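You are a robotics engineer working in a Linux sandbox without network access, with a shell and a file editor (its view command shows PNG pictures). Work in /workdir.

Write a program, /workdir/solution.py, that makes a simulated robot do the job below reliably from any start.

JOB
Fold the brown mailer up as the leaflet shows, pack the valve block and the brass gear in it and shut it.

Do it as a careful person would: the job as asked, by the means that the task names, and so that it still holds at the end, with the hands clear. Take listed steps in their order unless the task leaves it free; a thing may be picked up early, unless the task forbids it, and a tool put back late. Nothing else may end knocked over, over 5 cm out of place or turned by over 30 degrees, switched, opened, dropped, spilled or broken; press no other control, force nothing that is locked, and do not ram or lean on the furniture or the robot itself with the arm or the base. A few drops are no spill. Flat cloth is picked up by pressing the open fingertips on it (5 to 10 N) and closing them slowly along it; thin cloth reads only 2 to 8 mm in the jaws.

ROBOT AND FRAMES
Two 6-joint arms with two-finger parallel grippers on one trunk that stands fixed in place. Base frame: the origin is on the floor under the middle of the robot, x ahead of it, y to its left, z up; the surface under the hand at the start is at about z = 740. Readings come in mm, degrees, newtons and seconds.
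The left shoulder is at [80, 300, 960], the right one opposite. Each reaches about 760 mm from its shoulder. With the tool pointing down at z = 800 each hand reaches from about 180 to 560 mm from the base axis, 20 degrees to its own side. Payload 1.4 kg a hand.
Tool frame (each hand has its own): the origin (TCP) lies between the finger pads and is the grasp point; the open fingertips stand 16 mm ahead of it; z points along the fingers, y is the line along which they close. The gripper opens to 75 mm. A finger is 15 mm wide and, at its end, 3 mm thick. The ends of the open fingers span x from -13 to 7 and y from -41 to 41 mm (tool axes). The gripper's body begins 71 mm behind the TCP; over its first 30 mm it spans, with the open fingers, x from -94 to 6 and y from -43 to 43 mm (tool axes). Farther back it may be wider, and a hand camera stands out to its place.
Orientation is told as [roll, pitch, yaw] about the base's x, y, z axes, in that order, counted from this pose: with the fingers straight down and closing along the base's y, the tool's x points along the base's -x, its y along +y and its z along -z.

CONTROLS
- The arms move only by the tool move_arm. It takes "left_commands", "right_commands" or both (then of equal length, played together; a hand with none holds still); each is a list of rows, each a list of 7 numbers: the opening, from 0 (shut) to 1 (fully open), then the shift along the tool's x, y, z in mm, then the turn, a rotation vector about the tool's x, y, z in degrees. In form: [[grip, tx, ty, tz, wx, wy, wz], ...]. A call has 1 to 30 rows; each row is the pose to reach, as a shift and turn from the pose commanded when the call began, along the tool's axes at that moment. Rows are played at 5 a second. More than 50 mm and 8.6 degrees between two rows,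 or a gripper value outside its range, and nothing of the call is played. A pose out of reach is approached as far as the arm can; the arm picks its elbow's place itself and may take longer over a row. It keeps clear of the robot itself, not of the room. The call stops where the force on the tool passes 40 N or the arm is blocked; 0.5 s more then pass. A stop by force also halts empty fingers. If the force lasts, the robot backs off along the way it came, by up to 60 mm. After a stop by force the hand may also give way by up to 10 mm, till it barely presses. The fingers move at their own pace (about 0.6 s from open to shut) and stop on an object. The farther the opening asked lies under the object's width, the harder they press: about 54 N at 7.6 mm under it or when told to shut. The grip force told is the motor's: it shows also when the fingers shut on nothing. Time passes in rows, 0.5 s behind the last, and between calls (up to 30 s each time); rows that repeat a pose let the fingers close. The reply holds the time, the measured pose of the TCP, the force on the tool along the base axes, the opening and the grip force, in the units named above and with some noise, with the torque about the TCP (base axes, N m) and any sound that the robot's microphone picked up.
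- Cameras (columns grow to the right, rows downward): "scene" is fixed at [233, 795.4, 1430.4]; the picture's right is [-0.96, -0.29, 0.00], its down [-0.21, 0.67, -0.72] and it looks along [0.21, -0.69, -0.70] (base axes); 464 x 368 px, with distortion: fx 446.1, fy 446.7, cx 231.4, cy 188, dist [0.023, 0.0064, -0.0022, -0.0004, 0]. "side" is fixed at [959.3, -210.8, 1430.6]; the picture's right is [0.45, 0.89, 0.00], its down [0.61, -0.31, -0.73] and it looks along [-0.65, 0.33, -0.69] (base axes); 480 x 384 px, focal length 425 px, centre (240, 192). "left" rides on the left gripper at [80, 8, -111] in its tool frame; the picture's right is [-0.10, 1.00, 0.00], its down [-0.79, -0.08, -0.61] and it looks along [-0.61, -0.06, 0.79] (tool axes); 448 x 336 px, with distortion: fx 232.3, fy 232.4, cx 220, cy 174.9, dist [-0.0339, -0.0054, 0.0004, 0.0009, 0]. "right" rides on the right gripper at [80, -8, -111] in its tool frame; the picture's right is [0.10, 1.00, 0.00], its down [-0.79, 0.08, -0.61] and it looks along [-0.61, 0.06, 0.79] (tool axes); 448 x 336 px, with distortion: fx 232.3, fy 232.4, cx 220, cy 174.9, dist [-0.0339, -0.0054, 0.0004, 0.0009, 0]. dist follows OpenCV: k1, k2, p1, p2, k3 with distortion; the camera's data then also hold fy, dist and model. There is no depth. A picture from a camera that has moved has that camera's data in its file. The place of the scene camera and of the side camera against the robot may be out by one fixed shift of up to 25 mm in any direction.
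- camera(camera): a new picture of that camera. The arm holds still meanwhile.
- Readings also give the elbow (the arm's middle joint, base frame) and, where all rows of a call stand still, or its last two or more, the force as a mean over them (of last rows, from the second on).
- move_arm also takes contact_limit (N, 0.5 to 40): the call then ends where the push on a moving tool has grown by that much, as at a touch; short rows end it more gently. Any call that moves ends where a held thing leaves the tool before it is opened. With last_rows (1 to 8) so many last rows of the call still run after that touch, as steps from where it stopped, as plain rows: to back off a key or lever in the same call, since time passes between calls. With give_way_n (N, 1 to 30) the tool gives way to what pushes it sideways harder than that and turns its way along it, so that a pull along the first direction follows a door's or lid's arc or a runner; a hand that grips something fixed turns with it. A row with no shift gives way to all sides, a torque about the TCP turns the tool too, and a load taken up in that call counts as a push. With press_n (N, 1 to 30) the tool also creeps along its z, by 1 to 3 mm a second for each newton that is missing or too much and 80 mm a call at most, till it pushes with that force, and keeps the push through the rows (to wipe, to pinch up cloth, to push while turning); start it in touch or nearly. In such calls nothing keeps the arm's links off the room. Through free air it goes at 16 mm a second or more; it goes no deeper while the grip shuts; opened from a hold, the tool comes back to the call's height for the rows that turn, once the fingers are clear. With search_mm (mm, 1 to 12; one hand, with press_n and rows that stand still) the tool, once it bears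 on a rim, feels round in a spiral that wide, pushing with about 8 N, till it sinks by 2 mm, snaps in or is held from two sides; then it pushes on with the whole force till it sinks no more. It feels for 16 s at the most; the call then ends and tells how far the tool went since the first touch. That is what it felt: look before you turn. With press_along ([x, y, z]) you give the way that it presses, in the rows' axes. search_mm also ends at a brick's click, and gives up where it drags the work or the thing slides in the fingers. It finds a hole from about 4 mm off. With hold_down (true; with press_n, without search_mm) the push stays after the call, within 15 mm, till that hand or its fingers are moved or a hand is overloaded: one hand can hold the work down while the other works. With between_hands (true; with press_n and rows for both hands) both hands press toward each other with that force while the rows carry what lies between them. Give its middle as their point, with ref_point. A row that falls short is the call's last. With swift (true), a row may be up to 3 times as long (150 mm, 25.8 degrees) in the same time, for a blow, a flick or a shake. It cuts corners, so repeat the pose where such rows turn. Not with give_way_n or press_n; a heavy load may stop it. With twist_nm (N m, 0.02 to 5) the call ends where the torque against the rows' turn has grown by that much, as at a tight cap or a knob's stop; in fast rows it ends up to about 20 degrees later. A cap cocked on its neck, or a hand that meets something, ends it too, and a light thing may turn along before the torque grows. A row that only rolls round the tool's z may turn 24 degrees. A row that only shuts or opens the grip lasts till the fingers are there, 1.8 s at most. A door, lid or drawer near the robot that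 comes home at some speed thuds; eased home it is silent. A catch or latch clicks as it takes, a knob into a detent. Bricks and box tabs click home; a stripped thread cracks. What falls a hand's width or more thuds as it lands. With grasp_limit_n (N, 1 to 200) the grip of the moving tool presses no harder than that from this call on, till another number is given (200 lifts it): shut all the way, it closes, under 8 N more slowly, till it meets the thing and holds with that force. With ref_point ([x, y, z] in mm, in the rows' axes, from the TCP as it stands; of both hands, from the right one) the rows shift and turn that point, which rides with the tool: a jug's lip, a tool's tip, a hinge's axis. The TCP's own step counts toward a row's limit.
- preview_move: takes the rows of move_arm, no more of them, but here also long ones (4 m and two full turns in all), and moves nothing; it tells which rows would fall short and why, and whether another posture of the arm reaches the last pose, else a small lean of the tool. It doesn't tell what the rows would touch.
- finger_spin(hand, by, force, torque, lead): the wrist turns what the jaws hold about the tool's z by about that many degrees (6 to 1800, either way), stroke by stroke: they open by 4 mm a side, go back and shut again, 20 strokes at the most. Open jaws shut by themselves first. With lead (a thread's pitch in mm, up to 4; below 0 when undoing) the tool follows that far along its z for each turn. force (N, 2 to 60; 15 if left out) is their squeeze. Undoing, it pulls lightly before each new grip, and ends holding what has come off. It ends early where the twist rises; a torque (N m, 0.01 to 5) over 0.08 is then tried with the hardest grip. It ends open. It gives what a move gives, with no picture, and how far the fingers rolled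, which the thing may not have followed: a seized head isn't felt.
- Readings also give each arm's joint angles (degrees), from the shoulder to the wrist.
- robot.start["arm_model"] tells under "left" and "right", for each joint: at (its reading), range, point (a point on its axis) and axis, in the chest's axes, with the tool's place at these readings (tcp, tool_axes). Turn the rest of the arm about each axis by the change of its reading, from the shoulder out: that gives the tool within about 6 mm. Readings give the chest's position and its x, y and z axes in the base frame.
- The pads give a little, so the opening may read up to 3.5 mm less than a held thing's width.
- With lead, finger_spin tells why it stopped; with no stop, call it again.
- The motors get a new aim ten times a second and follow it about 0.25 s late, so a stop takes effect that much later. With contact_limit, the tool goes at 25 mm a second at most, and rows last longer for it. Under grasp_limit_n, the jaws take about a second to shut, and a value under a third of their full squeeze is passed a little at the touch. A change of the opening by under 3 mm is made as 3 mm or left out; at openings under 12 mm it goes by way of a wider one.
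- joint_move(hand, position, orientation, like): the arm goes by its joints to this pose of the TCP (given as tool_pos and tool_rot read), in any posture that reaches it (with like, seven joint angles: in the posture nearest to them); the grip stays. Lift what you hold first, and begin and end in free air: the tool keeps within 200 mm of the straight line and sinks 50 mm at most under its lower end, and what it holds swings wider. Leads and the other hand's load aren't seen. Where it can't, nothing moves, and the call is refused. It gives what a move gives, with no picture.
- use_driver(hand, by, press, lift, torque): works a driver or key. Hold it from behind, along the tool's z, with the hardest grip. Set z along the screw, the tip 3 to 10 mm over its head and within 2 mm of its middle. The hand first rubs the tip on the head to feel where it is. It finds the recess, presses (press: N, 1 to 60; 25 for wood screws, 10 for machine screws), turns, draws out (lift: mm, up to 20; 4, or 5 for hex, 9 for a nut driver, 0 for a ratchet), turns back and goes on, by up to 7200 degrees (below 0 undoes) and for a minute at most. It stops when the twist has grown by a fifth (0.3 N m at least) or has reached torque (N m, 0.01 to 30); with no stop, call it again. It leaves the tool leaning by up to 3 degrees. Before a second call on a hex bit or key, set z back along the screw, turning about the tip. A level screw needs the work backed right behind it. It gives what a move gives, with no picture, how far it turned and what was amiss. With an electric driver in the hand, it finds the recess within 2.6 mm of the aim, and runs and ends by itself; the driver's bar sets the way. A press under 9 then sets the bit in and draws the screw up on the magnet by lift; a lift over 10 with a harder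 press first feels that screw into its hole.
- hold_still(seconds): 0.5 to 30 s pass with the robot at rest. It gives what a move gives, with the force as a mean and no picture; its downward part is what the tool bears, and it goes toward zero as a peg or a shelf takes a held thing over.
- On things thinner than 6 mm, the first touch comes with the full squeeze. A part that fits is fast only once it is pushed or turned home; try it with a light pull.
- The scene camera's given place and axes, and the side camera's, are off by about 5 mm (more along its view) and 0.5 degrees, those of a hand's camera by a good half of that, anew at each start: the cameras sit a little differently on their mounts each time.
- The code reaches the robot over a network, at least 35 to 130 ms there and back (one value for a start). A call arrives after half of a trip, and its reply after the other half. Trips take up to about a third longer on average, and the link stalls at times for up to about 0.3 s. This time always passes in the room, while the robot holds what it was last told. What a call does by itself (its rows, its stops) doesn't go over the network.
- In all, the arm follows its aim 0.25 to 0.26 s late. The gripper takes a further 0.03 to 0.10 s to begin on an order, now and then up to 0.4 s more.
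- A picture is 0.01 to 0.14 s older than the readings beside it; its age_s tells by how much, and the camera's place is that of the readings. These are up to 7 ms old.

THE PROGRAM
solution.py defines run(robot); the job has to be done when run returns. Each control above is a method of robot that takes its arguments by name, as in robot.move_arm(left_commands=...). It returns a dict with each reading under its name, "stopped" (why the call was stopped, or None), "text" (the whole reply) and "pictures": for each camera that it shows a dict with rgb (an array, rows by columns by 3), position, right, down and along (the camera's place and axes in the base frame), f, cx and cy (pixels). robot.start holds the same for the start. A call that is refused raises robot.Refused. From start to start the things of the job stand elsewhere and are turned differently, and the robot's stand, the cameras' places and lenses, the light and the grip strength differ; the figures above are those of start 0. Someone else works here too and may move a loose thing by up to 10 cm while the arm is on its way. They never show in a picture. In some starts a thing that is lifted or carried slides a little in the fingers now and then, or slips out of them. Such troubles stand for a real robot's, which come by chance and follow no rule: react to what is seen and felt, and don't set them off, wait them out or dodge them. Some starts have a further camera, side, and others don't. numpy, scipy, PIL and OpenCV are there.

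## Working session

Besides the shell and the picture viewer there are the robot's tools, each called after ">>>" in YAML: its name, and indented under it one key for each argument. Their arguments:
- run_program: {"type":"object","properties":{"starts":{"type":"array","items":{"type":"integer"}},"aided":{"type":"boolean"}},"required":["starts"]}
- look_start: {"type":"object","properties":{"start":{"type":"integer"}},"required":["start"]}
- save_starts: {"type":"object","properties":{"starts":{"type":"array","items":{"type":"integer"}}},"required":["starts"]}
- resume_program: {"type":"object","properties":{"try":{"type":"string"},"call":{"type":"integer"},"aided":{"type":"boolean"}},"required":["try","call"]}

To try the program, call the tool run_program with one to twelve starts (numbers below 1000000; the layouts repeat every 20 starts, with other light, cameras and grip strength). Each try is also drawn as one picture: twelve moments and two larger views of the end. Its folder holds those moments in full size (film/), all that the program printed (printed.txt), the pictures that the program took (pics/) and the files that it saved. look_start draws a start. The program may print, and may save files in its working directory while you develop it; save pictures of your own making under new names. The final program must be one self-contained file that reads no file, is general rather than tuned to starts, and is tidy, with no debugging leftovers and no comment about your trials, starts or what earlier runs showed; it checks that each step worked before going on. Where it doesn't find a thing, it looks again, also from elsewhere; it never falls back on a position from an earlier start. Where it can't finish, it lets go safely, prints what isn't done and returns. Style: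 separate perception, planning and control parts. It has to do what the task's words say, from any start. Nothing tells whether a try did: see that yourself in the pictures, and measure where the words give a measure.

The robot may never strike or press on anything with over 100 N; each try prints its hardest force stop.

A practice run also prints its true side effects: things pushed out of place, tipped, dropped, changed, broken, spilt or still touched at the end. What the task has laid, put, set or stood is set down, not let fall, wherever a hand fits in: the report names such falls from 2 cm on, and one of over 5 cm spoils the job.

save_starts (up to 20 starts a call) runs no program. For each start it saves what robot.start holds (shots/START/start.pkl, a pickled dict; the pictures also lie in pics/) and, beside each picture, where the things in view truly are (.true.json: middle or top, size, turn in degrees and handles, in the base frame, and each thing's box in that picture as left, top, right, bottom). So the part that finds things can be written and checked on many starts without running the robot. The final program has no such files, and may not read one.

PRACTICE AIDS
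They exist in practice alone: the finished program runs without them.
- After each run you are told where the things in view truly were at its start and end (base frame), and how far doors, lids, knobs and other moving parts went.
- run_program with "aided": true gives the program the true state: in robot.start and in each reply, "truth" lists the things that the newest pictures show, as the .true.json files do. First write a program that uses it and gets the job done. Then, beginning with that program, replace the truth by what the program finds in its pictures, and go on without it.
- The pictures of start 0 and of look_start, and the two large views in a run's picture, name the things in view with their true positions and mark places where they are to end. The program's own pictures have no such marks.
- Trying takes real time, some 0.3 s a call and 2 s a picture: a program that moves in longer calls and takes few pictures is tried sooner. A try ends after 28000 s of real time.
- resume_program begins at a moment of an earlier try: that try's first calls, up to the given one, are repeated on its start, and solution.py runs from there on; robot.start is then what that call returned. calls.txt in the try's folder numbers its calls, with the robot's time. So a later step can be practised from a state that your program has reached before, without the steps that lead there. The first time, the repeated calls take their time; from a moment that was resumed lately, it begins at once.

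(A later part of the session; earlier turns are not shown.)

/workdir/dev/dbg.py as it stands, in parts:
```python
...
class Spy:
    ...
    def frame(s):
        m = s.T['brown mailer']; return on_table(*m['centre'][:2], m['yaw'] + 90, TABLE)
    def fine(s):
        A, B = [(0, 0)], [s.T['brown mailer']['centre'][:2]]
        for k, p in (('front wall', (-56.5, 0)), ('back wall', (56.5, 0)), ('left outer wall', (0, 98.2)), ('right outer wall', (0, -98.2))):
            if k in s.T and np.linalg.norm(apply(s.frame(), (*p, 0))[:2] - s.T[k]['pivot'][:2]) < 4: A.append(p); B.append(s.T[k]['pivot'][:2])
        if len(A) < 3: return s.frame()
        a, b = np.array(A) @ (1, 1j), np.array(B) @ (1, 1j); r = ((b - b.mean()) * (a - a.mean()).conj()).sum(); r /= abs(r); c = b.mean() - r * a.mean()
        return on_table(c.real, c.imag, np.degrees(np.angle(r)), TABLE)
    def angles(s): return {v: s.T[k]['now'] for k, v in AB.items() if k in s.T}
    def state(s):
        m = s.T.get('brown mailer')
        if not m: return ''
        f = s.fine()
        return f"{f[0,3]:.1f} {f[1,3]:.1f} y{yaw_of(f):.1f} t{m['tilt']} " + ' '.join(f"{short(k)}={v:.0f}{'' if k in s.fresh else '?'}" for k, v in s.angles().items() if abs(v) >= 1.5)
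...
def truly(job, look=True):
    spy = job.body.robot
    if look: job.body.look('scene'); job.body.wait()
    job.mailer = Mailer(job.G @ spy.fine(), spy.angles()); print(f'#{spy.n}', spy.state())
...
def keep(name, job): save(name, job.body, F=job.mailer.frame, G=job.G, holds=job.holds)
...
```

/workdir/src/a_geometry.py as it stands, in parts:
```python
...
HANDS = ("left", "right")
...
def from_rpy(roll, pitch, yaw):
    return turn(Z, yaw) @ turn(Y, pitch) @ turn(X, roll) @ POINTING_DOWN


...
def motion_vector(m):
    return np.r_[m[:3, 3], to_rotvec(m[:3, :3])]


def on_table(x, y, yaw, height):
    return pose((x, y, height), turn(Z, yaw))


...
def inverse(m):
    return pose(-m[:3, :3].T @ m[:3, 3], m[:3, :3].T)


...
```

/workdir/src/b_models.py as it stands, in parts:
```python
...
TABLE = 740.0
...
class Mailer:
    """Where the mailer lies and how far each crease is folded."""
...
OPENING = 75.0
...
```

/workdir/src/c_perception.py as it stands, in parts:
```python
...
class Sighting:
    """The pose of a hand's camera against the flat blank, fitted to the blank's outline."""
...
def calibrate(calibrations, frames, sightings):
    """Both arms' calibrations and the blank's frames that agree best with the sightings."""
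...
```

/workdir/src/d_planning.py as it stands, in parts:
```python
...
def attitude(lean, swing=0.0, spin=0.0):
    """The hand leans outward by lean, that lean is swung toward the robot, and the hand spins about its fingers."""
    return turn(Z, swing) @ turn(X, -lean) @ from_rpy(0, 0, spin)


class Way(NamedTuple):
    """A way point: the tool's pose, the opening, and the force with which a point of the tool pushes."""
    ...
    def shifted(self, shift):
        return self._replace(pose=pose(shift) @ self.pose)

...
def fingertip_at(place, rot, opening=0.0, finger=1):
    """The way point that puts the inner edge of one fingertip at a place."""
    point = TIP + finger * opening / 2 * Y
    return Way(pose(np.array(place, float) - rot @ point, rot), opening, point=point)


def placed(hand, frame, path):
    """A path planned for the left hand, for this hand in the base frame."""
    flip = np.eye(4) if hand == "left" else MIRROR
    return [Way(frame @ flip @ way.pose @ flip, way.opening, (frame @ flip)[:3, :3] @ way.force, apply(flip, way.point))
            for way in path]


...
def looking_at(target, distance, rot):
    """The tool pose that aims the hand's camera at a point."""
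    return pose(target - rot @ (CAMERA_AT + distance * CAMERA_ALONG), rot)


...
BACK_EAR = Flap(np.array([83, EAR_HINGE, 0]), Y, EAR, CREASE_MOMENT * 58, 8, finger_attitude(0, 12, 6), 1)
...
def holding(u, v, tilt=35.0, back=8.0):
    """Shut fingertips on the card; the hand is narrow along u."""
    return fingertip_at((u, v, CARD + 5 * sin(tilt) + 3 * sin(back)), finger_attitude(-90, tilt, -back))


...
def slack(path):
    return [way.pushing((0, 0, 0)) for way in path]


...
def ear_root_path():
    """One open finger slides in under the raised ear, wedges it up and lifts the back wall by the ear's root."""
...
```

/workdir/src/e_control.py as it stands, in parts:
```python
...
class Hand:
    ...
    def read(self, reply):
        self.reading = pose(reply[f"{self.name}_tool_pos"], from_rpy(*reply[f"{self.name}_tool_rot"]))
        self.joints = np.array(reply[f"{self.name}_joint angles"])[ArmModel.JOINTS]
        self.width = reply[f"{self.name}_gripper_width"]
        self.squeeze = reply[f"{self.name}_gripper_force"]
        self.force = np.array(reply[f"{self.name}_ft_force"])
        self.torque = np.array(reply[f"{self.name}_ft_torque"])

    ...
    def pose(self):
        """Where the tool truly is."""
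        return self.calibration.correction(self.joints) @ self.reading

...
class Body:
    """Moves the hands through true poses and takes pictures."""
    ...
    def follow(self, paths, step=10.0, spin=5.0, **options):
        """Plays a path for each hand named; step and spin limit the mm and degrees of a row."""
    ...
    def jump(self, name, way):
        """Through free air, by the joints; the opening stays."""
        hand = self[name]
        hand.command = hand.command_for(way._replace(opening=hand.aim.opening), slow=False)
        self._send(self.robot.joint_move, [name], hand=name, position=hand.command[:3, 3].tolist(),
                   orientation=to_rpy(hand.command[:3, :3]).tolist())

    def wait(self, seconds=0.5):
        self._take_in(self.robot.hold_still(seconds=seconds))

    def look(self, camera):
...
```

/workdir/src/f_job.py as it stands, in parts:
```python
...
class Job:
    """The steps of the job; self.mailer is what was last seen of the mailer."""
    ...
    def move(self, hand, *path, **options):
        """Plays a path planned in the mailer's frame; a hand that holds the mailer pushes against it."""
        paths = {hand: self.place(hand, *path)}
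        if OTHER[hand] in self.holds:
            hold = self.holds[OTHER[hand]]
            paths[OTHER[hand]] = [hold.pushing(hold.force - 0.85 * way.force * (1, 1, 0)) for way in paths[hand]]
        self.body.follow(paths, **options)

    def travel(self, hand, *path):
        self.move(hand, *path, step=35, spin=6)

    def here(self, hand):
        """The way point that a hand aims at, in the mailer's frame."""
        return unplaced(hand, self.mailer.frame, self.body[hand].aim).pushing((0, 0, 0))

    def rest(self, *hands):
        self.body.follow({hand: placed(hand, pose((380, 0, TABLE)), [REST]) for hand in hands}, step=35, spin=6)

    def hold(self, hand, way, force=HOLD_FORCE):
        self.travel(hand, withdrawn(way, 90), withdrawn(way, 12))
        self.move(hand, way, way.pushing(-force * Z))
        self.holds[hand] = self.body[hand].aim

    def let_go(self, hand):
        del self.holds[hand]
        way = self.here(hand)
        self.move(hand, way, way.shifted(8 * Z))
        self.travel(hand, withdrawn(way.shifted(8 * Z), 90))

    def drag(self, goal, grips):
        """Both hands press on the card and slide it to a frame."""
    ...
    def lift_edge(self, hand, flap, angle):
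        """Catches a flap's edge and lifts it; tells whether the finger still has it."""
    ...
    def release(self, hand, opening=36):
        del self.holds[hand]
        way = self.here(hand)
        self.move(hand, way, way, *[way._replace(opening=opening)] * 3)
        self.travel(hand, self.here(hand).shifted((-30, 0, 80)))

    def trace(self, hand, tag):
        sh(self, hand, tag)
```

```bash
cd /workdir && cat src/f_job.py dev/seq.py dev/dbg.py dev/build.sh dev/x1.py dev/x12.py dev/x13.py dev/dry.py dev/chk.py dev/c2.py
```

```text
# ======================================================================
# The job
# ======================================================================

HOLD_FORCE = 18.0


class Job:
    """The steps of the job; self.mailer is what was last seen of the mailer."""

    def __init__(self, body, mailer):
        self.body, self.mailer = body, mailer
        self.holds = {}

    def place(self, hand, *path):
        return placed(hand, self.mailer.frame, path)

    def move(self, hand, *path, **options):
        """Plays a path planned in the mailer's frame; a hand that holds the mailer pushes against it."""
        paths = {hand: self.place(hand, *path)}
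        if OTHER[hand] in self.holds:
            hold = self.holds[OTHER[hand]]
            paths[OTHER[hand]] = [hold.pushing(hold.force - 0.85 * way.force * (1, 1, 0)) for way in paths[hand]]
        self.body.follow(paths, **options)

    def travel(self, hand, *path):
        self.move(hand, *path, step=35, spin=6)

    def here(self, hand):
        """The way point that a hand aims at, in the mailer's frame."""
        return unplaced(hand, self.mailer.frame, self.body[hand].aim).pushing((0, 0, 0))

    def rest(self, *hands):
        self.body.follow({hand: placed(hand, pose((380, 0, TABLE)), [REST]) for hand in hands}, step=35, spin=6)

    def hold(self, hand, way, force=HOLD_FORCE):
        self.travel(hand, withdrawn(way, 90), withdrawn(way, 12))
        self.move(hand, way, way.pushing(-force * Z))
        self.holds[hand] = self.body[hand].aim

    def let_go(self, hand):
        del self.holds[hand]
        way = self.here(hand)
        self.move(hand, way, way.shifted(8 * Z))
        self.travel(hand, withdrawn(way.shifted(8 * Z), 90))

    def drag(self, goal, grips):
        """Both hands press on the card and slide it to a frame."""
        start = self.mailer.frame
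        self.body.follow({hand: self.place(hand, withdrawn(grips[hand], 90), withdrawn(grips[hand], 12)) for hand in HANDS},
                         step=35, spin=6)
        paths = {}
        for hand in HANDS:
            ways = [placed(hand, between(start, goal, share), [grips[hand]])[0] for share in np.linspace(0, 1, 5)]
            push = 5.5 * unit(ways[-1].pose[:3, 3] - ways[0].pose[:3, 3]) - 8 * Z
            paths[hand] = ([ways[0].pushing(-8 * Z)] + [way.pushing(push) for way in ways]
                           + [ways[-1].pushing(push), ways[-1], ways[-1].shifted(10 * Z)])
        self.body.follow(paths)
        self.mailer = Mailer(goal, self.mailer.angles)
        self.body.follow({hand: self.place(hand, withdrawn(self.here(hand), 90)) for hand in HANDS}, step=35)

    def lift_edge(self, hand, flap, angle):
        """Catches a flap's edge and lifts it; tells whether the finger still has it."""
        self.travel(hand, flap.way(flap.length + 6, 80), flap.way(flap.length + 6, 20))
        self.move(hand, *flap.catching(), *lift_path(flap, angle), step=4)
        way = self.body[hand].aim
        ahead = (apply(self.body[hand].pose, way.point) - apply(way.pose, way.point)) @ unit(way.force)
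        self.move(hand, *release_path(flap, angle))
        return ahead

    def note(self, **angles):
        self.mailer = self.mailer.folded({name.replace("_", " "): angle for name, angle in angles.items()})

    def push_lid(self, hand, start, to):
        path = sweep(at_back_wall, start - 12, to)
        entry = slack(path)[0]
        self.travel(hand, entry.shifted((-30, 130, 40)), entry.shifted((0, 100, 0)))
        self.move(hand, entry, *path[1:], path[-1])
        self.trace(hand, "lid")
        self.move(hand, *slack(sweep(at_back_wall, to, sprung_back(to) - 8)))
        self.travel(hand, self.here(hand).shifted((0, 100, 0)), self.here(hand).shifted((-30, 130, 20)))

    def push_front_wall(self, hand, start):
        entry = slack([at_front_wall(start)])[0]
        self.travel(hand, entry.shifted((-10, 0, 90)), entry.shifted((-10, 0, 15)))
        self.move(hand, entry.shifted(-10 * X), entry, *sweep(at_front_wall, start, 132))
        self.finish_front_wall(hand)

    def finish_front_wall(self, hand):
        for angle in range(136, 166, 4):
            self.move(hand, at_front_wall(angle - 2), at_front_wall(angle))
            if np.linalg.norm(self.body[hand].force) > (22 if angle > 155 else 30):
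                break
        self.trace(hand, f"front {angle}")
        self.move(hand, *slack(sweep(at_front_wall, angle, 80)))
        self.travel(hand, self.here(hand).shifted((0, 10, 70)))

    def nudge_front_wall(self, hand):
        path = sweep(nudging_front_wall, 55, 96)
        self.travel(hand, withdrawn(path[0], 90), withdrawn(path[0], 25))
        self.move(hand, *path, path[-1])
        self.trace(hand, "nudge")
        self.move(hand, *slack(path[::-3]), withdrawn(slack(path)[1], 60))

    def fold_ear(self, hand, wall, to=170):
        def way_at(angle):
            stands = self.mailer.angles[wall]
            return at_ear(wall, stands - np.interp(angle, (110, 160), (0, 10 if wall == "front" else 4)), angle)
        start = self.mailer.angles[f"{hand} {wall} ear"]
        entry = slack([way_at(start)])[0]
        behind = -(18 if wall == "front" else 10) * ear_pose(wall, self.mailer.angles[wall], start)[:3, 2]
        self.travel(hand, withdrawn(entry, 90).shifted(behind + 30 * Z), withdrawn(entry, 35).shifted(behind))
        self.move(hand, entry.shifted(behind), entry, *sweep(way_at, start, to), way_at(to))
        self.trace(hand, wall)
        self.move(hand, *slack(sweep(way_at, to, 80)))
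        self.travel(hand, withdrawn(self.here(hand), 90))

    def hold_back_wall(self, hand):
        start = self.mailer.angles["back"]
        entry = on_back_ear(start, 40)
        self.travel(hand, entry.shifted((-70, 0, 80)), entry.shifted((-35, 0, 40)))
        self.move(hand, entry)
        self.move(hand, *[on_back_ear(start)] * 5, grasp_limit_n=200)
        self.trace(hand, "pinch")
        self.turn_back_wall(hand, 76)

    def turn_back_wall(self, hand, to):
        self.move(hand, *sweep(lambda angle: on_back_ear(angle).pushing(-np.interp(angle, (40, 70), (4, 12)) * Z),
                               self.mailer.angles["back"], to))
        self.holds[hand] = self.body[hand].aim
        self.note(back=to)
        self.trace(hand, "up")

    def raise_side(self, hand):
        entry = slack([at_side(8)])[0]
        self.travel(hand, withdrawn(entry, 60).shifted(40 * Z), withdrawn(entry, 35))
        self.move(hand, entry, *sweep(at_side, 8, 105))
        self.trace(hand, "105")

    def roll_side(self, hand):
        for a, b in ((105, 165), (165, 180), (180, 195), (195, 255)):
            self.move(hand, *sweep(at_side, a, b))
            self.trace(hand, b)

    def seat_side(self, hand):
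        for _ in range(4):
            self.move(hand, at_foot_of_side(34, 7), *[at_foot_of_side(0, 7)] * 4, *[at_foot_of_side(0)] * 3, grasp_limit_n=200, spin=2)
            self.trace(hand, "pinch")
            if self.body[hand].width < 10.5:
                break
        self.move(hand, *[at_foot_of_side(20)] * 3, on_rim(20, 5))
        self.move(hand, *[on_rim(0, 5)] * 6, grasp_limit_n=7)
        for force in (8, 14, 18, 22):
            self.move(hand, *[on_rim(0, 0, force)] * 2)
            if np.linalg.norm(self.body[hand].force) > 30:
                break
        self.trace(hand, force)
        self.move(hand, *[on_rim(20, 0, force)] * 3)
        self.trace(hand, "open")
        self.move(hand, on_rim(24), on_rim(24, 6))

    def hold_side(self, hand):
        self.move(hand, on_rim(24, 3), on_rim(24, 0, 6), *[on_rim(0, 0, 14)] * 5, grasp_limit_n=25)
        self.holds[hand] = self.body[hand].aim

    def release(self, hand, opening=36):
        del self.holds[hand]
        way = self.here(hand)
        self.move(hand, way, way, *[way._replace(opening=opening)] * 3)
        self.travel(hand, self.here(hand).shifted((-30, 0, 80)))

    def trace(self, hand, tag):
        sh(self, hand, tag)
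def front(job, see):
    job.rest('left'); job.travel('right', withdrawn(HOLDING_IN_LINE, 90).shifted((-30, 0, 20))); job.hold('right', HOLDING_IN_LINE, 16); see()
    job.lift_edge('left', FRONT, 80); see(front=38)
    job.push_front_wall('left', job.mailer.angles['front']); see(front=90, left_front_ear=-48, right_front_ear=-48)
    job.rest('left'); job.let_go('right')
def back2(job, see):
    job.rest(*HANDS); job.hold('right', HOLDING_OUTSIDE, 16)
    job.push_lid('left', job.mailer.angles['back'], 118); job.let_go('right'); job.rest(*HANDS); see(back=60)
def ears(job, see):
    for hand in HANDS:
        job.rest(hand); job.travel(OTHER[hand], withdrawn(HOLDING_ASIDE, 120).shifted(30 * Y)); job.hold(OTHER[hand], HOLDING_ASIDE, 14)
        for wall in ('back', 'front'):
            job.fold_ear(hand, wall); see(**{f'{hand}_{wall}_ear': 90}); job.rest(hand)
        if hand == 'right': job.nudge_front_wall(hand); job.rest(hand); see(front=90)
        job.let_go(OTHER[hand])
def left_side(job, see):
    job.rest('left'); job.travel('right', withdrawn(HOLDING_ASIDE, 120).shifted(30 * Y)); job.hold('right', HOLDING_ASIDE, 14)
    job.lift_edge('left', SIDE_WALL, 48); job.let_go('right'); see(left_outer=12, left_rim=10)
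    job.travel('right', job.here('right').shifted((0, 30, 50))); job.hold_back_wall('right')
    job.raise_side('left'); job.turn_back_wall('right', 90); job.roll_side('left'); job.seat_side('left')
def right_side(job, see):
    job.hold_side('left'); job.release('right'); job.rest('right'); see()
    job.lift_edge('right', SIDE_WALL, 48); see(right_outer=12, right_rim=10)
    job.raise_side('right'); job.roll_side('right'); job.seat_side('right')


# ---------------------------------------------------------------- development helpers
import pickle, base64, time, traceback
np.set_printoptions(precision=1, suppress=True, linewidth=200)
AB = {'front wall': 'front', 'back wall': 'back', 'lid': 'lid', 'tuck flap': 'tuck'}
for _h in HANDS:
    AB.update({f'{_h} front ear': f'{_h} front ear', f'{_h} back ear': f'{_h} back ear', f'{_h} outer wall': f'{_h} outer',
               f'{_h} wall top': f'{_h} rim', f'{_h} inner wall': f'{_h} inner', f'{_h} lid wing': f'{_h} wing'})
def short(n): return ''.join(x[0] for x in n.split()) if ' ' in n else n[0].upper()
class Spy:
    verbose = False; seen = None
    def diff(s):
        f = s.fine(); now = dict(x=f[0, 3], y=f[1, 3], yaw=yaw_of(f), tilt=s.T['brown mailer']['tilt'], **{short(k): v for k, v in s.angles().items()})
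        if s.seen is None: s.seen = now
        ch = {k: v for k, v in now.items() if abs(v - s.seen.get(k, 0)) > (1.5 if k in ('x', 'y', 'yaw') else 2.5)}
        if ch:
            st = [f'{f.name}:{f.lineno}' for f in traceback.extract_stack() if f.name not in ('move', 'travel', '<module>', 'call', 'diff', '_send', 'follow', 'run', 'grip')]
            print(f'  ~{s.n} {st[-1]}', ' '.join(f'{k}={v:.0f}' for k, v in ch.items())); s.seen = {**s.seen, **ch}
    def __init__(s, robot, n=0):
        s.r = robot; s.start = robot.start; s.Refused = robot.Refused; s.n = n; s.T = {}; s.fresh = set(); s.last = dict(robot.start); s.take(robot.start)
    def take(s, r):
        s.last.update(r)
        for t in r.get('truth', []): s.T[t['name'].replace('brown mailer ', '')] = t
        if 'truth' in r: s.fresh = {AB.get(t['name'].replace('brown mailer ', '')) for t in r['truth']}
    def __getattr__(s, name):
        def call(**kw):
            if name != 'preview_move' or True: s.n += 1
            r = getattr(s.r, name)(**kw); s.take(r)
            extra = {k: v for k, v in r.items() if not k.startswith(('left_', 'right_', 'chest', 'truth', 'pict', 'text', 'time', 'stopped', 'taken', 'left joints', 'right joints'))}
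            if extra or r.get('stopped'): print(f'#{s.n} EXTRA', str(extra)[:200], r.get('stopped'))
            if Spy.verbose and 'brown mailer' in s.T: s.diff()
            return r
        return call
    def frame(s):
        m = s.T['brown mailer']; return on_table(*m['centre'][:2], m['yaw'] + 90, TABLE)
    def fine(s):
        A, B = [(0, 0)], [s.T['brown mailer']['centre'][:2]]
        for k, p in (('front wall', (-56.5, 0)), ('back wall', (56.5, 0)), ('left outer wall', (0, 98.2)), ('right outer wall', (0, -98.2))):
            if k in s.T and np.linalg.norm(apply(s.frame(), (*p, 0))[:2] - s.T[k]['pivot'][:2]) < 4: A.append(p); B.append(s.T[k]['pivot'][:2])
        if len(A) < 3: return s.frame()
        a, b = np.array(A) @ (1, 1j), np.array(B) @ (1, 1j); r = ((b - b.mean()) * (a - a.mean()).conj()).sum(); r /= abs(r); c = b.mean() - r * a.mean()
        return on_table(c.real, c.imag, np.degrees(np.angle(r)), TABLE)
    def angles(s): return {v: s.T[k]['now'] for k, v in AB.items() if k in s.T}
    def state(s):
        m = s.T.get('brown mailer')
        if not m: return ''
        f = s.fine()
        return f"{f[0,3]:.1f} {f[1,3]:.1f} y{yaw_of(f):.1f} t{m['tilt']} " + ' '.join(f"{short(k)}={v:.0f}{'' if k in s.fresh else '?'}" for k, v in s.angles().items() if abs(v) >= 1.5)
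def show(body, frame, h, tag=''):
    H = body[h]; tip = H.aim.point; I = inverse(frame); r = lambda v: ' '.join(f'{x:.1f}' for x in v)
    print(f"#{body.robot.n} {tag} {h[0]} tip={r(apply(I @ H.pose, tip))} err={r(apply(I @ H.pose, tip) - apply(I @ H.aim.pose, tip))} P={r(H.push(tip) @ frame[:3, :3])} |F|={np.linalg.norm(H.force):.0f} w={H.width:.0f}/{H.squeeze:.0f} | {body.robot.state()}")
def save(name, body, **more):
    import sys, types
    m = types.ModuleType('sol'); m.__dict__.update(globals()); sys.modules['sol'] = m
    for v in list(globals().values()):
        if isinstance(v, type) and v.__module__ == __name__: v.__module__ = 'sol'
    spy = body.robot; body.robot = None
    pickle.dump(dict(body=body, n=spy.n, T=spy.T, **more), open(f'{name}.pkl', 'wb')); body.robot = spy
    print('SAVED', name, spy.n)
def restore(robot):
    import io
    class U(pickle.Unpickler):
        def find_class(s, m, n): return globals()[n] if m == 'sol' else super().find_class(m, n)
    d = U(io.BytesIO(base64.b64decode(STATE))).load(); spy = Spy(robot, d['n']); spy.T = {**d['T'], **spy.T}; d['body'].robot = spy
    for H in d['body'].hands.values(): H.read(robot.start)
    return d
def truly(job, look=True):
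    spy = job.body.robot
    if look: job.body.look('scene'); job.body.wait()
    job.mailer = Mailer(job.G @ spy.fine(), spy.angles()); print(f'#{spy.n}', spy.state())
def sh(job, h, tag=''): show(job.body, job.mailer.frame, h, tag)
def keep(name, job): save(name, job.body, F=job.mailer.frame, G=job.G, holds=job.holds)
def resume(robot):
    d = restore(robot); job = Job(d['body'], Mailer(d['F'], d['body'].robot.angles())); job.G = d.get('G'); job.holds = d.get('holds', {})
    return job
def run(robot):
    try: main(robot)
    except Exception: print(traceback.format_exc()[-700:])
#!/bin/bash
# dev/build.sh [experiment file] [state pickle]: builds solution.py
cd /workdir
cat src/[a-z]_*.py > solution.py
if [ -n "$1" ]; then
  cat dev/dbg.py >> solution.py
  if [ -n "$2" ]; then echo "STATE='$(base64 -w0 $2)'" >> solution.py; fi
  cat $1 >> solution.py
fi
python3 -c "import solution"
PARK = Way(pose((260, 430, 950), from_rpy(0, 0, 0)), OPENING)
def survey_poses(hand, frame):
    out = []
    for lean, swing, spin, dist, at in ((5, 0, 0, 260, (40, 30)), (45, 0, 0, 260, (60, 40)), (50, 10, -70, 240, (30, 40)), (25, -30, 80, 250, (30, 50)), (35, 60, -10, 250, (30, 40)), (5, 0, -110, 250, (40, 30))):
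        out.append(Way(looking_at(np.array([*at, 0.]), dist, attitude(lean, swing, spin)), OPENING))
    return placed(hand, pose(frame[:3, 3]), out)
def main(robot):
    body = Body(Spy(robot)); spy = body.robot
    body.follow({h: placed(h, np.eye(4), [PARK]) for h in HANDS}, step=40)
    body.look('scene'); F = spy.frame(); S = []
    for h in HANDS:
        for p in survey_poses(h, F):
            if p.pose[2, 3] < 800: p.pose[2, 3] = 800
            body.jump(h, p)
            s = Sighting(body.look(h), F, 0)
            if s.good: S.append(s)
        body.jump(h, placed(h, np.eye(4), [PARK])[0])
    cal, (F2,) = calibrate({h: body[h].calibration for h in HANDS}, [F], S)
    for h in HANDS: body[h].calibration = cal[h]
    body.look('scene'); body.wait()
    save('s1', body, F=F2, F0=F)
    OUT = []
    for y in (60, 200):
      for att in ((0, 0, 0), (0, 0, -90), (0, 0, 80), (45, 0, 0), (45, 90, 0), (45, 90, -90), (30, 90, -90), (45, 50, 0)):
        for z in (760, 860):
            goal = pose((400, y, z), attitude(*att)); H = body['left']
            rows = [goal] + [pose((-k * 8, 0, 0)) @ goal for k in range(1, 30)]
            r = robot.preview_move(left_commands=[[0.] + motion_vector(inverse(H.command) @ g).tolist() for g in rows])
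            OUT.append(dict(y=y, att=att, z=z, r={k: v for k, v in r.items() if k != 'truth'}))
    pickle.dump(OUT, open('prev.pkl', 'wb'))
    F = F2
    P = lambda h, *w: placed(h, F, w)
    hold = fingertip_at((-20, 40, 4), attitude(35, 30, 0))
    body.jump('right', P('right', hold.shifted(50 * Z))[0]); body.grip('right', 0)
    body.move('right', *P('right', hold.shifted(6 * Z))); show(body, F, 'right', 'above')
    for d in (0, 6, 12, 18): body.move('right', *P('right', hold.pushing(-d * Z))); show(body, F, 'right', f'press {d}')
    R = attitude(10); u = 85
    tip = lambda v, z, R=R: fingertip_at((u, v, z), R, 75)
    body.jump('left', P('left', tip(154, 50))[0]); body.move('left', *P('left', tip(154, 8))); show(body, F, 'left', 'above')
    body.move('left', *P('left', tip(154, .5).pushing(-3 * Z))); show(body, F, 'left', 'down')
    for f in (0, 4, 8): body.move('left', *P('left', tip(147, .5).pushing((0, -f - 2, -2)))); show(body, F, 'left', f'f{f}')
    for a in (5, 10, 15, 20, 25, 30, 35, 40, 45): body.move('left', *P('left', tip(95 + 52 * cos(a), .5 + 52 * sin(a)).pushing((0, -8 * cos(a), -8 * sin(a))))); show(body, F, 'left', f'a{a}')
    body.move('left', *P('left', tip(160, 35))); show(body, F, 'left', 'off')
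    body.look('scene'); body.wait()
    save('s2', body, F=F)
def main(robot):
    job = resume(robot); body = job.body; spy = body.robot; see = lambda **k: truly(job); see()
    seat = job.seat_side; job.trace = lambda *a: None
    def s2(h): del job.trace; sh(job, h); keep('s13', job); seat(h)
    job.seat_side = s2
    right_side(job, see); job.holds['right'] = 0; job.release('right'); job.rest('right'); job.release('left'); job.rest('left'); see(); keep('s14', job)
def front(job, see):
    job.rest('left'); job.travel('right', withdrawn(HOLDING_IN_LINE, 90).shifted((-30, 0, 20))); job.hold('right', HOLDING_IN_LINE, 16); see()
    job.lift_edge('left', FRONT, 80); see(front=38)
    job.push_front_wall('left', job.mailer.angles['front']); see(front=90, left_front_ear=-48, right_front_ear=-48)
    job.rest('left'); job.let_go('right')
def back2(job, see):
    job.rest(*HANDS); job.hold('right', HOLDING_OUTSIDE, 16)
    job.push_lid('left', job.mailer.angles['back'], 118); job.let_go('right'); job.rest(*HANDS); see(back=60)
def ears(job, see):
    for hand in HANDS:
        job.rest(hand); job.travel(OTHER[hand], withdrawn(HOLDING_ASIDE, 120).shifted(30 * Y)); job.hold(OTHER[hand], HOLDING_ASIDE, 14)
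        for wall in ('back', 'front'):
            job.fold_ear(hand, wall); see(**{f'{hand}_{wall}_ear': 90}); job.rest(hand)
        if hand == 'right': job.nudge_front_wall(hand); job.rest(hand); see(front=90)
        job.let_go(OTHER[hand])
def left_side(job, see):
    job.rest('left'); job.travel('right', withdrawn(HOLDING_ASIDE, 120).shifted(30 * Y)); job.hold('right', HOLDING_ASIDE, 14)
    job.lift_edge('left', SIDE_WALL, 48); job.let_go('right'); see(left_outer=12, left_rim=10)
    job.travel('right', job.here('right').shifted((0, 30, 50))); job.hold_back_wall('right')
    job.raise_side('left'); job.turn_back_wall('right', 90); job.roll_side('left'); job.seat_side('left')
def right_side(job, see):
    job.hold_side('left'); job.release('right'); job.rest('right'); see()
    job.lift_edge('right', SIDE_WALL, 48); see(right_outer=12, right_rim=10)
    job.raise_side('right'); job.roll_side('right'); job.seat_side('right')
def main(robot):
    job = resume(robot); body = job.body; spy = body.robot; hand = 'left'
    def gap(): return ' '.join(f"{h[0]}:{motion_vector(inverse(body[h].command) @ body[h].reading)} {np.linalg.norm(body[h].force):.0f}" for h in HANDS)
    for a in range(136, 186, 4):
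        job.move(hand, at_front_wall(a - 2), at_front_wall(a)); H = body['left']
        if a > 160: print(a, gap(), spy.last['text'][:60].replace('\n', '|'))
        if np.linalg.norm(H.force) > 33: break
    job.move(hand, *slack(sweep(at_front_wall, a, 80))); print(gap(), spy.last['text'][:200]); job.travel(hand, job.here(hand).shifted((0, 10, 70))); print(gap())
    job.rest('left'); job.let_go('right'); print(gap())
exec(open('/workdir/dev/chk.py').read())
class FakeRobot:
    Refused=RuntimeError; start=_st
class FakeBody(Body):
    job=None; quiet=False
    def __init__(s):
        Body.__init__(s,FakeRobot()); s.k=0
        for h in HANDS: s[h].aim=placed(h,pose((380,0,TABLE)),[REST])[0]
    def follow(s,paths,step=10.,spin=5.,**o):
        import traceback
        rows=s._rows(paths,min(step,12),spin); worst={}; s.k+=1
        for i,row in enumerate(rows):
            for h,w in row.items():
                if len(rows)>1 and np.allclose(w.pose,s[h].aim.pose): continue
                H=s[h]; H.aim=w; q,e=H.model.solve(w.pose,H.aimed_joints); H.aimed_joints=H.joints=q; H.reading=w.pose; H.width=w.opening
                P=np.vstack([apply(w.pose,p) for p in parts(w.opening)]); far=apply(inverse(w.pose),P)[:,2]<-20
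                m={'reach':(-e,-1),'joint':(np.minimum(q-H.model.range[:,0],H.model.range[:,1]-q).min(),8),'table':(P[far,2].min()-740,12),'shelf':(P[P[:,2]<870][:,0].min(initial=999)-175,8)}
                if step>20:
                    m.update({k+v[-2:]:(float(v[:-2]),10) for k,v in clear(w.pose,w.opening,s.job.mailer,10).items()})
                o=s[OTHER[h]].aim
                if i%2==0 and np.linalg.norm(o.pose[:3,3]-w.pose[:3,3])<260: m['hands']=(apart(w,o)[0],20)
                for k,(v,lim) in m.items():
                    k=h[0]+':'+k.split('@')[0]
                    if v<lim and v<worst.get(k,(999,))[0]: worst[k]=(round(v),f'{i+1}/{len(rows)}')
        st=[f'{f.name}:{f.lineno}' for f in traceback.extract_stack()[:-1] if f.name not in ('move','travel','<module>')]
        if worst: print(s.k,'>'.join(st[-2:]),'T' if step>20 else 'w',worst)
    def wait(s,*a): pass
def dry(x0=365,y=0,yaw=0,**angles):
    b=FakeBody(); j=Job(b,Mailer(on_table(x0,y,yaw,TABLE))); b.job=j; j.note(**angles); j.trace=lambda *a:None
    for h in HANDS: b[h].aimed_joints=b[h].model.solve(b[h].aim.pose)[0]
    return j
import sys,glob,pickle
sys.path.insert(0,'/workdir/dev')
for f in sorted(glob.glob('/workdir/src/[a-z]_*.py')): exec(open(f).read())
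from scipy.spatial import ConvexHull
np.set_printoptions(precision=1,suppress=True,linewidth=220)
_st=pickle.load(open('/workdir/shots/17/start.pkl','rb'))
ARMS={h:ArmModel(_st['arm_model'][h],np.array([0,0,960.])) for h in HANDS}
GRID={}
for n,o in OUTLINES.items():
    g=np.stack(np.meshgrid(np.arange(-120,290,2.5),np.arange(-232,233,2.5),[1.5]),-1).reshape(-1,3)
    GRID[n]=np.vstack([g[_within(o,g)],o,EDGE_POINT[EDGE_PANEL==list(OUTLINES).index(n)]])
def parts(w):
    return hand_parts(w)+[_cuboid((70,98),(-20,20),(-134,-106)),_cuboid((-20,80),(-12,12),(-128,-112))]
_H={}
def hulls(w):
    w=round(w)
    if w not in _H: _H[w]=[ConvexHull(p).equations for p in parts(w)]
    return _H[w]
def short(n): return ''.join(x[0] for x in n.split()) if ' ' in n else n
def clear(T,w,M,lim=6):
    out={}
    for n,P in M.panel_poses().items():
        q=apply(inverse(T)@P,GRID[n]); q=q[np.linalg.norm(q-[0,0,-70],axis=1)<175]
        if len(q):
            D=np.array([(q@e[:,:3].T+e[:,3]).max(1).min() for e in hulls(w)])-1.5
            if D.min()<lim: out[short(n)]=f"{D.min():.0f}@{'abcdABCDpyWKS'[D.argmin()]}"
    return out
def report(hand,way,M,tag='',q=None):
    T,w=way[:2]; a=ARMS[hand]; q,e=a.solve(T,q); P=np.vstack([apply(T,p) for p in parts(w)])
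    far=apply(inverse(T),P)[:,2]<-20
    m=np.minimum(q-a.range[:,0],a.range[:,1]-q)
    pts=a.chain(q)[1]; low=P[P[:,2]<870]
    print(f"{tag:>8} miss={e:.0f} q={q.round().astype(int)} marg={m.min():.0f}(j{m.argmin()}) low={P[far,2].min()-740:.0f} xmin={low[:,0].min(initial=999):.0f} xmax={P[:,0].max():.0f}",' '.join(f'{k}:{v}' for k,v in clear(T,w,M).items()))
    return q
def apart(a,b):
    """least gap between two hands (ways in the base frame)"""
    from scipy.spatial import Delaunay
    best=(999,)
    for x,y in ((a,b),(b,a)):
        for i,p in enumerate(parts(x.opening)):
            t=np.linspace(0,1,7)[:,None,None,None]; pts=(p[:,None]*t+p[None]*(1-t)).reshape(-1,3)
            q=apply(inverse(y.pose)@x.pose,pts)
            for j,e in enumerate(hulls(y.opening)):
                best=min(best,((q@e[:,:3].T+e[:,3]).max(1).min().round(),'abcdABCDpyWKS'[i],'abcdABCDpyWKS'[j]))
    return best
exec(open('/workdir/dev/dry.py').read()); exec(open('/workdir/dev/seq.py').read())
j=dry(380,back=90,front=91,left_front_ear=90,right_front_ear=90,left_back_ear=90,right_back_ear=90,left_outer=90,left_rim=90,left_inner=90)
j.body['left'].aim=j.place('left',on_rim(24,12))[0]; j.body['right'].aim=j.holds['right']=j.place('right',on_back_ear(90))[0]
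right_side(j,j.note)
report('left',j.place('left',on_rim(9))[0],j.mailer)
```

```bash
cd /workdir && grep -l "ear_root_path\|BACK_EAR" dev/*.py; cat dev/x4.py dev/x5.py dev/x6.py | head -80; ls runs | tail -40 | tr '\n' ' '; cat runs/037_start17/printed.txt | tail -30
```

```text
def main(robot):
    d = restore(robot); body, F = d['body'], d['F']
    for H in body.hands.values(): H.read(robot.start)
    P = lambda h, *w: placed(h, F, w)
    def go(w, tag, **kw): body.move('left', *P('left', w), **kw); show(body, F, 'left', tag)
    def ear(a, r=45, off=5): return (88, 95 + r * cos(a) + off * sin(a), max(5, 1.5 + r * sin(a) - off * cos(a)))
    go(fingertip_at((88, 165, 10), attitude(54, 10)), 'pre')
    for a, lean in ((17, 54), (30, 54), (45, 54), (60, 50), (75, 40), (90, 30), (105, 20), (120, 10), (135, 5), (150, 0)):
        f = 0.06 * a
        go(fingertip_at(ear(a), attitude(lean, 10)).pushing((0, -f * sin(a), f * cos(a))), f'a{a}', step=5)
        H = body['left']; tip = apply(inverse(F) @ H.pose, TIP); f = H.push(TIP) @ F[:3, :3]
        print('   M', round((((tip[1] - 95) * f[2] - (tip[2] - 1.5) * f[1]) / 1000), 3))
    for a, lean in ((135, 5), (120, 10), (105, 20), (90, 30), (75, 40)):
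        go(fingertip_at(ear(a), attitude(lean, 10)), f'a{a}', step=5)
        H = body['left']; tip = apply(inverse(F) @ H.pose, TIP); f = H.push(TIP) @ F[:3, :3]
        print('   M', round((((tip[1] - 95) * f[2] - (tip[2] - 1.5) * f[1]) / 1000), 3))
def main(robot):
    d = restore(robot); body, F = d['body'], d['F']; spy = body.robot; spy.n = 30
    G = F @ inverse(spy.fine())
    P = lambda h, *w: placed(h, F, w)
    def go(tag, *w, **kw): body.move('left', *P('left', *w), **kw); show(body, F, 'left', tag)
    hold = fingertip_at((10, 25, 4), attitude(45, 0, 0))
    body.jump('right', P('right', hold.shifted(50 * Z))[0]); body.grip('right', 0)
    body.move('right', *P('right', hold.shifted(6 * Z), hold, hold.pushing(-20 * Z), hold.pushing((-4, 0, -20))))
    R = turn(X, -15) @ turn(Y, -10) @ from_rpy(0, 0, -90); r = 62.7; T = 3.5
    def tip(s, z, fs=0, fz=0): return fingertip_at((-56.5 - s, 50, z), R, 75, -1).pushing((-fs, 0, fz))
    body.jump('left', P('left', tip(r + 5, 50))[0])
    go('down', tip(r + 5, 9), tip(r + 5, 2, 0, -10)); go('edge', tip(r, 2, -11, -10), step=3); go('ease', tip(r, 2, -11, 0), tip(r, 3, -11, 0), step=1)
    for a in (8, 14, 20, 30, 45):
        go(f'a{a}', tip(r * cos(a), 2 + r * sin(a), -11 * cos(a) ** 3, 0), step=3)
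    for a in (60, 75): go(f'a{a}', tip(r * cos(a) + 1.5, r * sin(a) - 10, -T / sin(a), 0), step=5)
    face = lambda a, f=4.5: tip(48 * cos(a) + 1.5 * sin(a), 1.5 + 48 * sin(a) - 1.5 * cos(a), -f * sin(a), f * cos(a))
    for a in (90, 105, 120): go(f'a{a}', face(a), step=5)
    body.move('right', *P('right', hold, hold.shifted((0, 80, 70))))
    for a in (135, 150, 165, 174): go(f'a{a}', face(a), step=5)
    for a in (150, 120, 90, 70): go(f'a{a}', face(a, 0), step=8)
    go('up', tip(30, 100))
def main(robot):
    d = restore(robot); body, F = d['body'], d['F']; spy = body.robot; spy.n = 30
    G = F @ inverse(spy.fine())
    P = lambda h, *w: placed(h, F, w)
    hold = fingertip_at((30, 0, 4), attitude(45, -25, 0))
    body.jump('right', P('right', hold.shifted(50 * Z))[0]); body.grip('right', 0)
    body.move('right', *P('right', hold.shifted(6 * Z), hold, hold.pushing(-18 * Z), hold.pushing((-6, 0, -18))))
    r = 62.7; first = True
    for tilt, lean, N, op in ((15, 0, 9, 75), (15, -6, 9, 75), (15, 12, 9, 0), (15, 25, 9, 75), (15, 5, 16, 75)):
        R = turn(X, -tilt) @ turn(Y, -lean) @ from_rpy(0, 0, -90); th = 3 * (op == 0); F = G @ spy.fine()
        if lean < 3 and op: op = 25
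        def tip(s, z, fs=0, fz=0): return fingertip_at((-56.5 - s - th, 35, z), R, op, -1).pushing((-fs, 0, fz))
        out = []
        def note():
            H = body['left']; p = apply(inverse(F) @ H.pose, H.aim.point); f = H.push(H.aim.point) @ F[:3, :3]; a = spy.angles()['front']
            out.append(f'{a:.1f}/{p[2] - r * sin(a):.1f}/{f[0]:.0f},{f[2]:.0f}')
            return p[0] > -100 and a < 10
        if lean < 3: R = turn(X, -tilt) @ turn(Y, -lean) @ from_rpy(0, 0, -90)
        try:
          if lean < 3: continue
          if first: body.jump('left', P('left', tip(r + 8, 50))[0]); first = False
          body.move('left', *P('left', tip(r + 5, 25), tip(r + 5, 9), tip(r + 5, 2, 0, -4)))
          body.move('left', *P('left', tip(r, 2, -9, -6)), step=3)
          body.move('left', *P('left', tip(r, 2, -9, 0), tip(r, 3, -N, 0)), step=1); gone = note()
          for a in (5, 10, 13, 16, 20, 25, 30, 35):
            if gone: break
            body.move('left', *P('left', tip(r * cos(a), 2 + r * sin(a), -N, 0)), step=2); gone = note()
        except Trouble as t: out.append(str(t)[:80])
        body.move('left', *P('left', tip(r + 6, 45))); note()
        print((tilt, lean, N, op), *out, spy.state()[:24])
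        if spy.angles()['front'] > 3: break
026_start17 027_start17 028_start17 029_start17 030_start17 031_start17 032_start17 033_start17 034_start17 035_start17 036_start17 037_start17 038_start17 039_start17 040_start17 041_start17 042_start17 043_start17 044_start17 045_start17 046_start17 047_start17 048_start17 049_start17 050_start17 051_start17 052_start17 053_start17 054_start17 055_start17 056_start17 057_start17 058_start17 059_start17 060_start17 061_start17 062_start17 063_start17 064_start17 065_start17 #70 315.2 0.0 y-1.8 t0 
#70 hold r tip=9.0 -21.9 -1.3 err=-6.0 -6.6 -8.3 P=2.2 3.9 -23.1 |F|=24 w=0/39 | 315.2 0.0 y-1.8 t0 
2.5281868575706943
#73 lift l tip=83.8 150.9 26.8 err=0.8 -0.7 -1.2 P=-3.0 1.7 1.3 |F|=5 w=75/0 | 315.6 0.0 y-1.6 t0 lbe=27
#73  r tip=10.0 -23.2 -2.1 err=-4.9 -7.9 -9.1 P=2.7 3.4 -23.3 |F|=24 w=0/39 | 315.6 0.0 y-1.6 t0 lbe=27
#75 under l tip=102.0 101.1 3.3 err=-4.0 -1.9 0.3 P=1.9 -1.6 -0.6 |F|=3 w=75/0 | 315.8 0.0 y-1.8 t0 lbe=31
#75  r tip=9.8 -21.2 -0.5 err=-5.2 -5.9 -7.5 P=5.8 5.4 -24.9 |F|=27 w=0/40 | 315.8 0.0 y-1.8 t0 lbe=31
#76  l tip=109.4 91.9 3.8 err=3.4 -6.1 0.8 P=-0.5 -2.8 4.1 |F|=5 w=75/0 | 318.0 0.0 y-3.0 t0 B=2 lbe=52
#77  l tip=105.5 91.4 18.8 err=1.1 -6.6 4.7 P=-5.5 -4.3 9.7 |F|=13 w=75/0 | 318.0 0.0 y-3.0 t0 B=20 lbe=53
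#78  l tip=96.2 91.9 32.9 err=-1.5 -6.1 3.9 P=-5.9 -5.9 7.2 |F|=12 w=75/0 | 318.0 0.0 y-3.0 t0 B=40 lbe=54
#79  l tip=81.9 92.6 43.6 err=-3.9 -5.4 2.2 P=-5.2 -6.4 1.4 |F|=10 w=75/0 | 318.0 0.0 y-3.0 t0 B=62 lbe=54
#79  r tip=14.2 -19.9 1.8 err=-0.7 -4.6 -5.2 P=8.8 8.4 -27.8 |F|=30 w=0/40 | 318.0 0.0 y-3.0 t0 B=62 lbe=54
#81 off l tip=104.3 182.7 41.1 err=2.5 -0.3 -0.3 P=-0.1 -0.1 1.9 |F|=2 w=75/0 | 318.0 0.0 y-3.0 t0 B=24 lbe=27
#83  l tip=183.6 84.2 120.2 err=-2.6 0.2 -0.6 P=-4.0 -1.0 3.3 |F|=5 w=0/39 | 318.0 0.0 y-3.0 t0 B=44 L=4 lbe=27
#84  l tip=107.5 84.7 168.4 err=-1.6 0.7 -1.2 P=-4.6 -1.9 3.4 |F|=6 w=0/40 | 318.0 0.0 y-3.0 t0 B=72 L=8 lbe=27
#85  l tip=30.7 83.1 173.9 err=6.9 0.2 -0.8 P=-8.2 3.6 1.1 |F|=9 w=0/39 | 318.0 0.2 y-2.9 t0 B=95 L=10 T=-9 lbe=27
#86  l tip=187.1 84.2 121.1 err=0.9 0.2 0.2 P=-3.4 0.7 -1.6 |F|=4 w=0/39 | 318.0 0.2 y-2.9 t0 B=46 lbe=27
#91 318.8 1.0 y-3.0 t0 B=42 lbe=27
#97 367.4 -0.6 y-0.3 t0 B=39 lbe=27
SAVED s3 97
#99 hold r tip=-5.5 -164.3 0.2 err=-5.5 -2.3 -4.8 P=-0.4 2.4 -22.9 |F|=27 w=75/0 | 367.6 -0.6 y-0.3 t0 B=39 lbe=27
#101  l tip=119.6 82.4 163.5 err=-3.9 -1.6 -1.0 P=-4.4 -0.0 1.9 |F|=5 w=0/39 | 367.6 -0.6 y-0.3 t0 B=37 lbe=27
#102  l tip=43.2 83.7 175.2 err=-5.2 -0.3 -2.3 P=-3.0 -0.6 1.2 |F|=3 w=0/40 | 367.8 -0.6 y-0.6 t0 B=37 lbe=27
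#103  l tip=-42.0 76.2 142.6 err=-6.6 1.1 -0.9 P=-3.6 0.4 1.3 |F|=4 w=0/40 | 367.8 -0.6 y-0.6 t0 B=37 lbe=27
#104  l tip=-63.8 74.0 58.5 err=-9.0 6.0 -4.5 P=-0.4 -0.7 -2.3 |F|=2 w=0/40 | 367.8 -0.6 y-0.6 t0 B=37 lbe=27
#105  l tip=-65.0 74.3 30.7 err=-6.2 6.3 -4.7 P=1.9 -0.7 -1.3 |F|=2 w=0/39 | 368.0 -0.6 y-0.6 t0 B=37 lbe=27
#106  l tip=95.0 84.7 174.1 err=0.8 0.7 0.5 P=3.4 -0.4 -0.3 |F|=4 w=0/40 | 368.2 -0.6 y-0.6 t0 B=37 lbe=27
#111 368.2 -0.6 y-0.6 t0 B=37 lbe=27
SAVED s4 111
```

```bash
cd /workdir && python3 - <<'E'
import re
s=open('src/f_job.py').read()
s=s.replace('''    def push_lid(self''','''    def lift_by_ear_root(self, hand):
        path = ear_root_path()
        self.travel(hand, path[0])
        self.move(hand, *path[1:], step=6)
        self.trace(hand, "root")
        self.move(hand, *slack(path[:6:-1]))
        self.travel(hand, self.here(hand).shifted((0, 40, 5)), self.here(hand).shifted((0, 80, 25)))

    def push_lid(self''')
open('src/f_job.py','w').write(s)
s=open('dev/seq.py').read()
s='''PARK = Way(pose((260, 430, 950), from_rpy(0, 0, 0)), OPENING)
def survey_poses(hand, frame):
    out = []
    for lean, swing, spin, dist, at in ((5, 0, 0, 260, (40, 30)), (45, 0, 0, 260, (60, 40)), (50, 10, -70, 240, (30, 40)), (25, -30, 80, 250, (30, 50)), (35, 60, -10, 250, (30, 40)), (5, 0, -110, 250, (40, 30))):
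        out.append(Way(looking_at(np.array([*at, 0.]), dist, attitude(lean, swing, spin)), OPENING))
    return placed(hand, pose(frame[:3, 3]), out)
def begin(robot):
    body = Body(Spy(robot)); spy = body.robot
    body.follow({h: placed(h, np.eye(4), [PARK]) for h in HANDS}, step=40)
    body.look('scene'); F = spy.frame(); S = []
    for h in HANDS:
        for p in survey_poses(h, F):
            if p.pose[2, 3] < 800: p.pose[2, 3] = 800
            try: body.jump(h, p)
            except Trouble as t: print(str(t)[:90]); continue
            s = Sighting(body.look(h), F, 0)
            if s.good: S.append(s)
        body.jump(h, placed(h, np.eye(4), [PARK])[0])
    cal, (F2,) = calibrate({h: body[h].calibration for h in HANDS}, [F], S)
    for h in HANDS: body[h].calibration = cal[h]
    body.look('scene'); body.wait()
    job = Job(body, Mailer(F2)); job.G = F2 @ inverse(spy.fine()); print('sightings', len(S), 'G', motion_vector(inverse(spy.fine()) @ F2))
    return job
def back1(job, see):
    grip = lambda u: {h: fingertip_at((u, 135, 3.5), attitude(15, 15)) for h in HANDS}
    job.rest(*HANDS); job.drag(on_table(np.clip(job.mailer.frame[0, 3], 295, 350), 0, 0, TABLE), grip(10)); job.rest(*HANDS); see()
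    job.hold('right', holding(15, 15, 35, 22))
    job.lift_edge('left', BACK_EAR, 58); see(left_back_ear=27)
    job.lift_by_ear_root('left'); see(back=24)
    job.push_lid('left', job.mailer.angles['back'], 85); job.let_go('right'); job.rest(*HANDS); see(back=42)
    job.drag(on_table(362, 0, 0, TABLE), grip(-15)); job.rest(*HANDS); see()
'''+s
open('dev/seq.py','w').write(s)
E
cat > dev/x14.py <<'E'
def main(robot):
    job = begin(robot); body = job.body; spy = body.robot; see = lambda **k: truly(job)
    job.trace = lambda h, t: print(f'   {t} |F|={np.linalg.norm(body[h].force):.0f}', spy.state()) if not isinstance(t, int) else None
    for k, stage in enumerate((back1, front, back2, ears, left_side, right_side)):
        print('==', stage.__name__); stage(job, see); T = job.trace; del job.trace; keep(f't{k}', job); job.trace = T
    job.holds['right'] = 0; job.release('right'); job.rest('right'); job.release('left'); job.rest('left'); see(); del job.trace; keep('s14', job)
E
cat dev/seq.py >> dev/x14.py; dev/build.sh dev/x14.py
```

```text
(no output)
```

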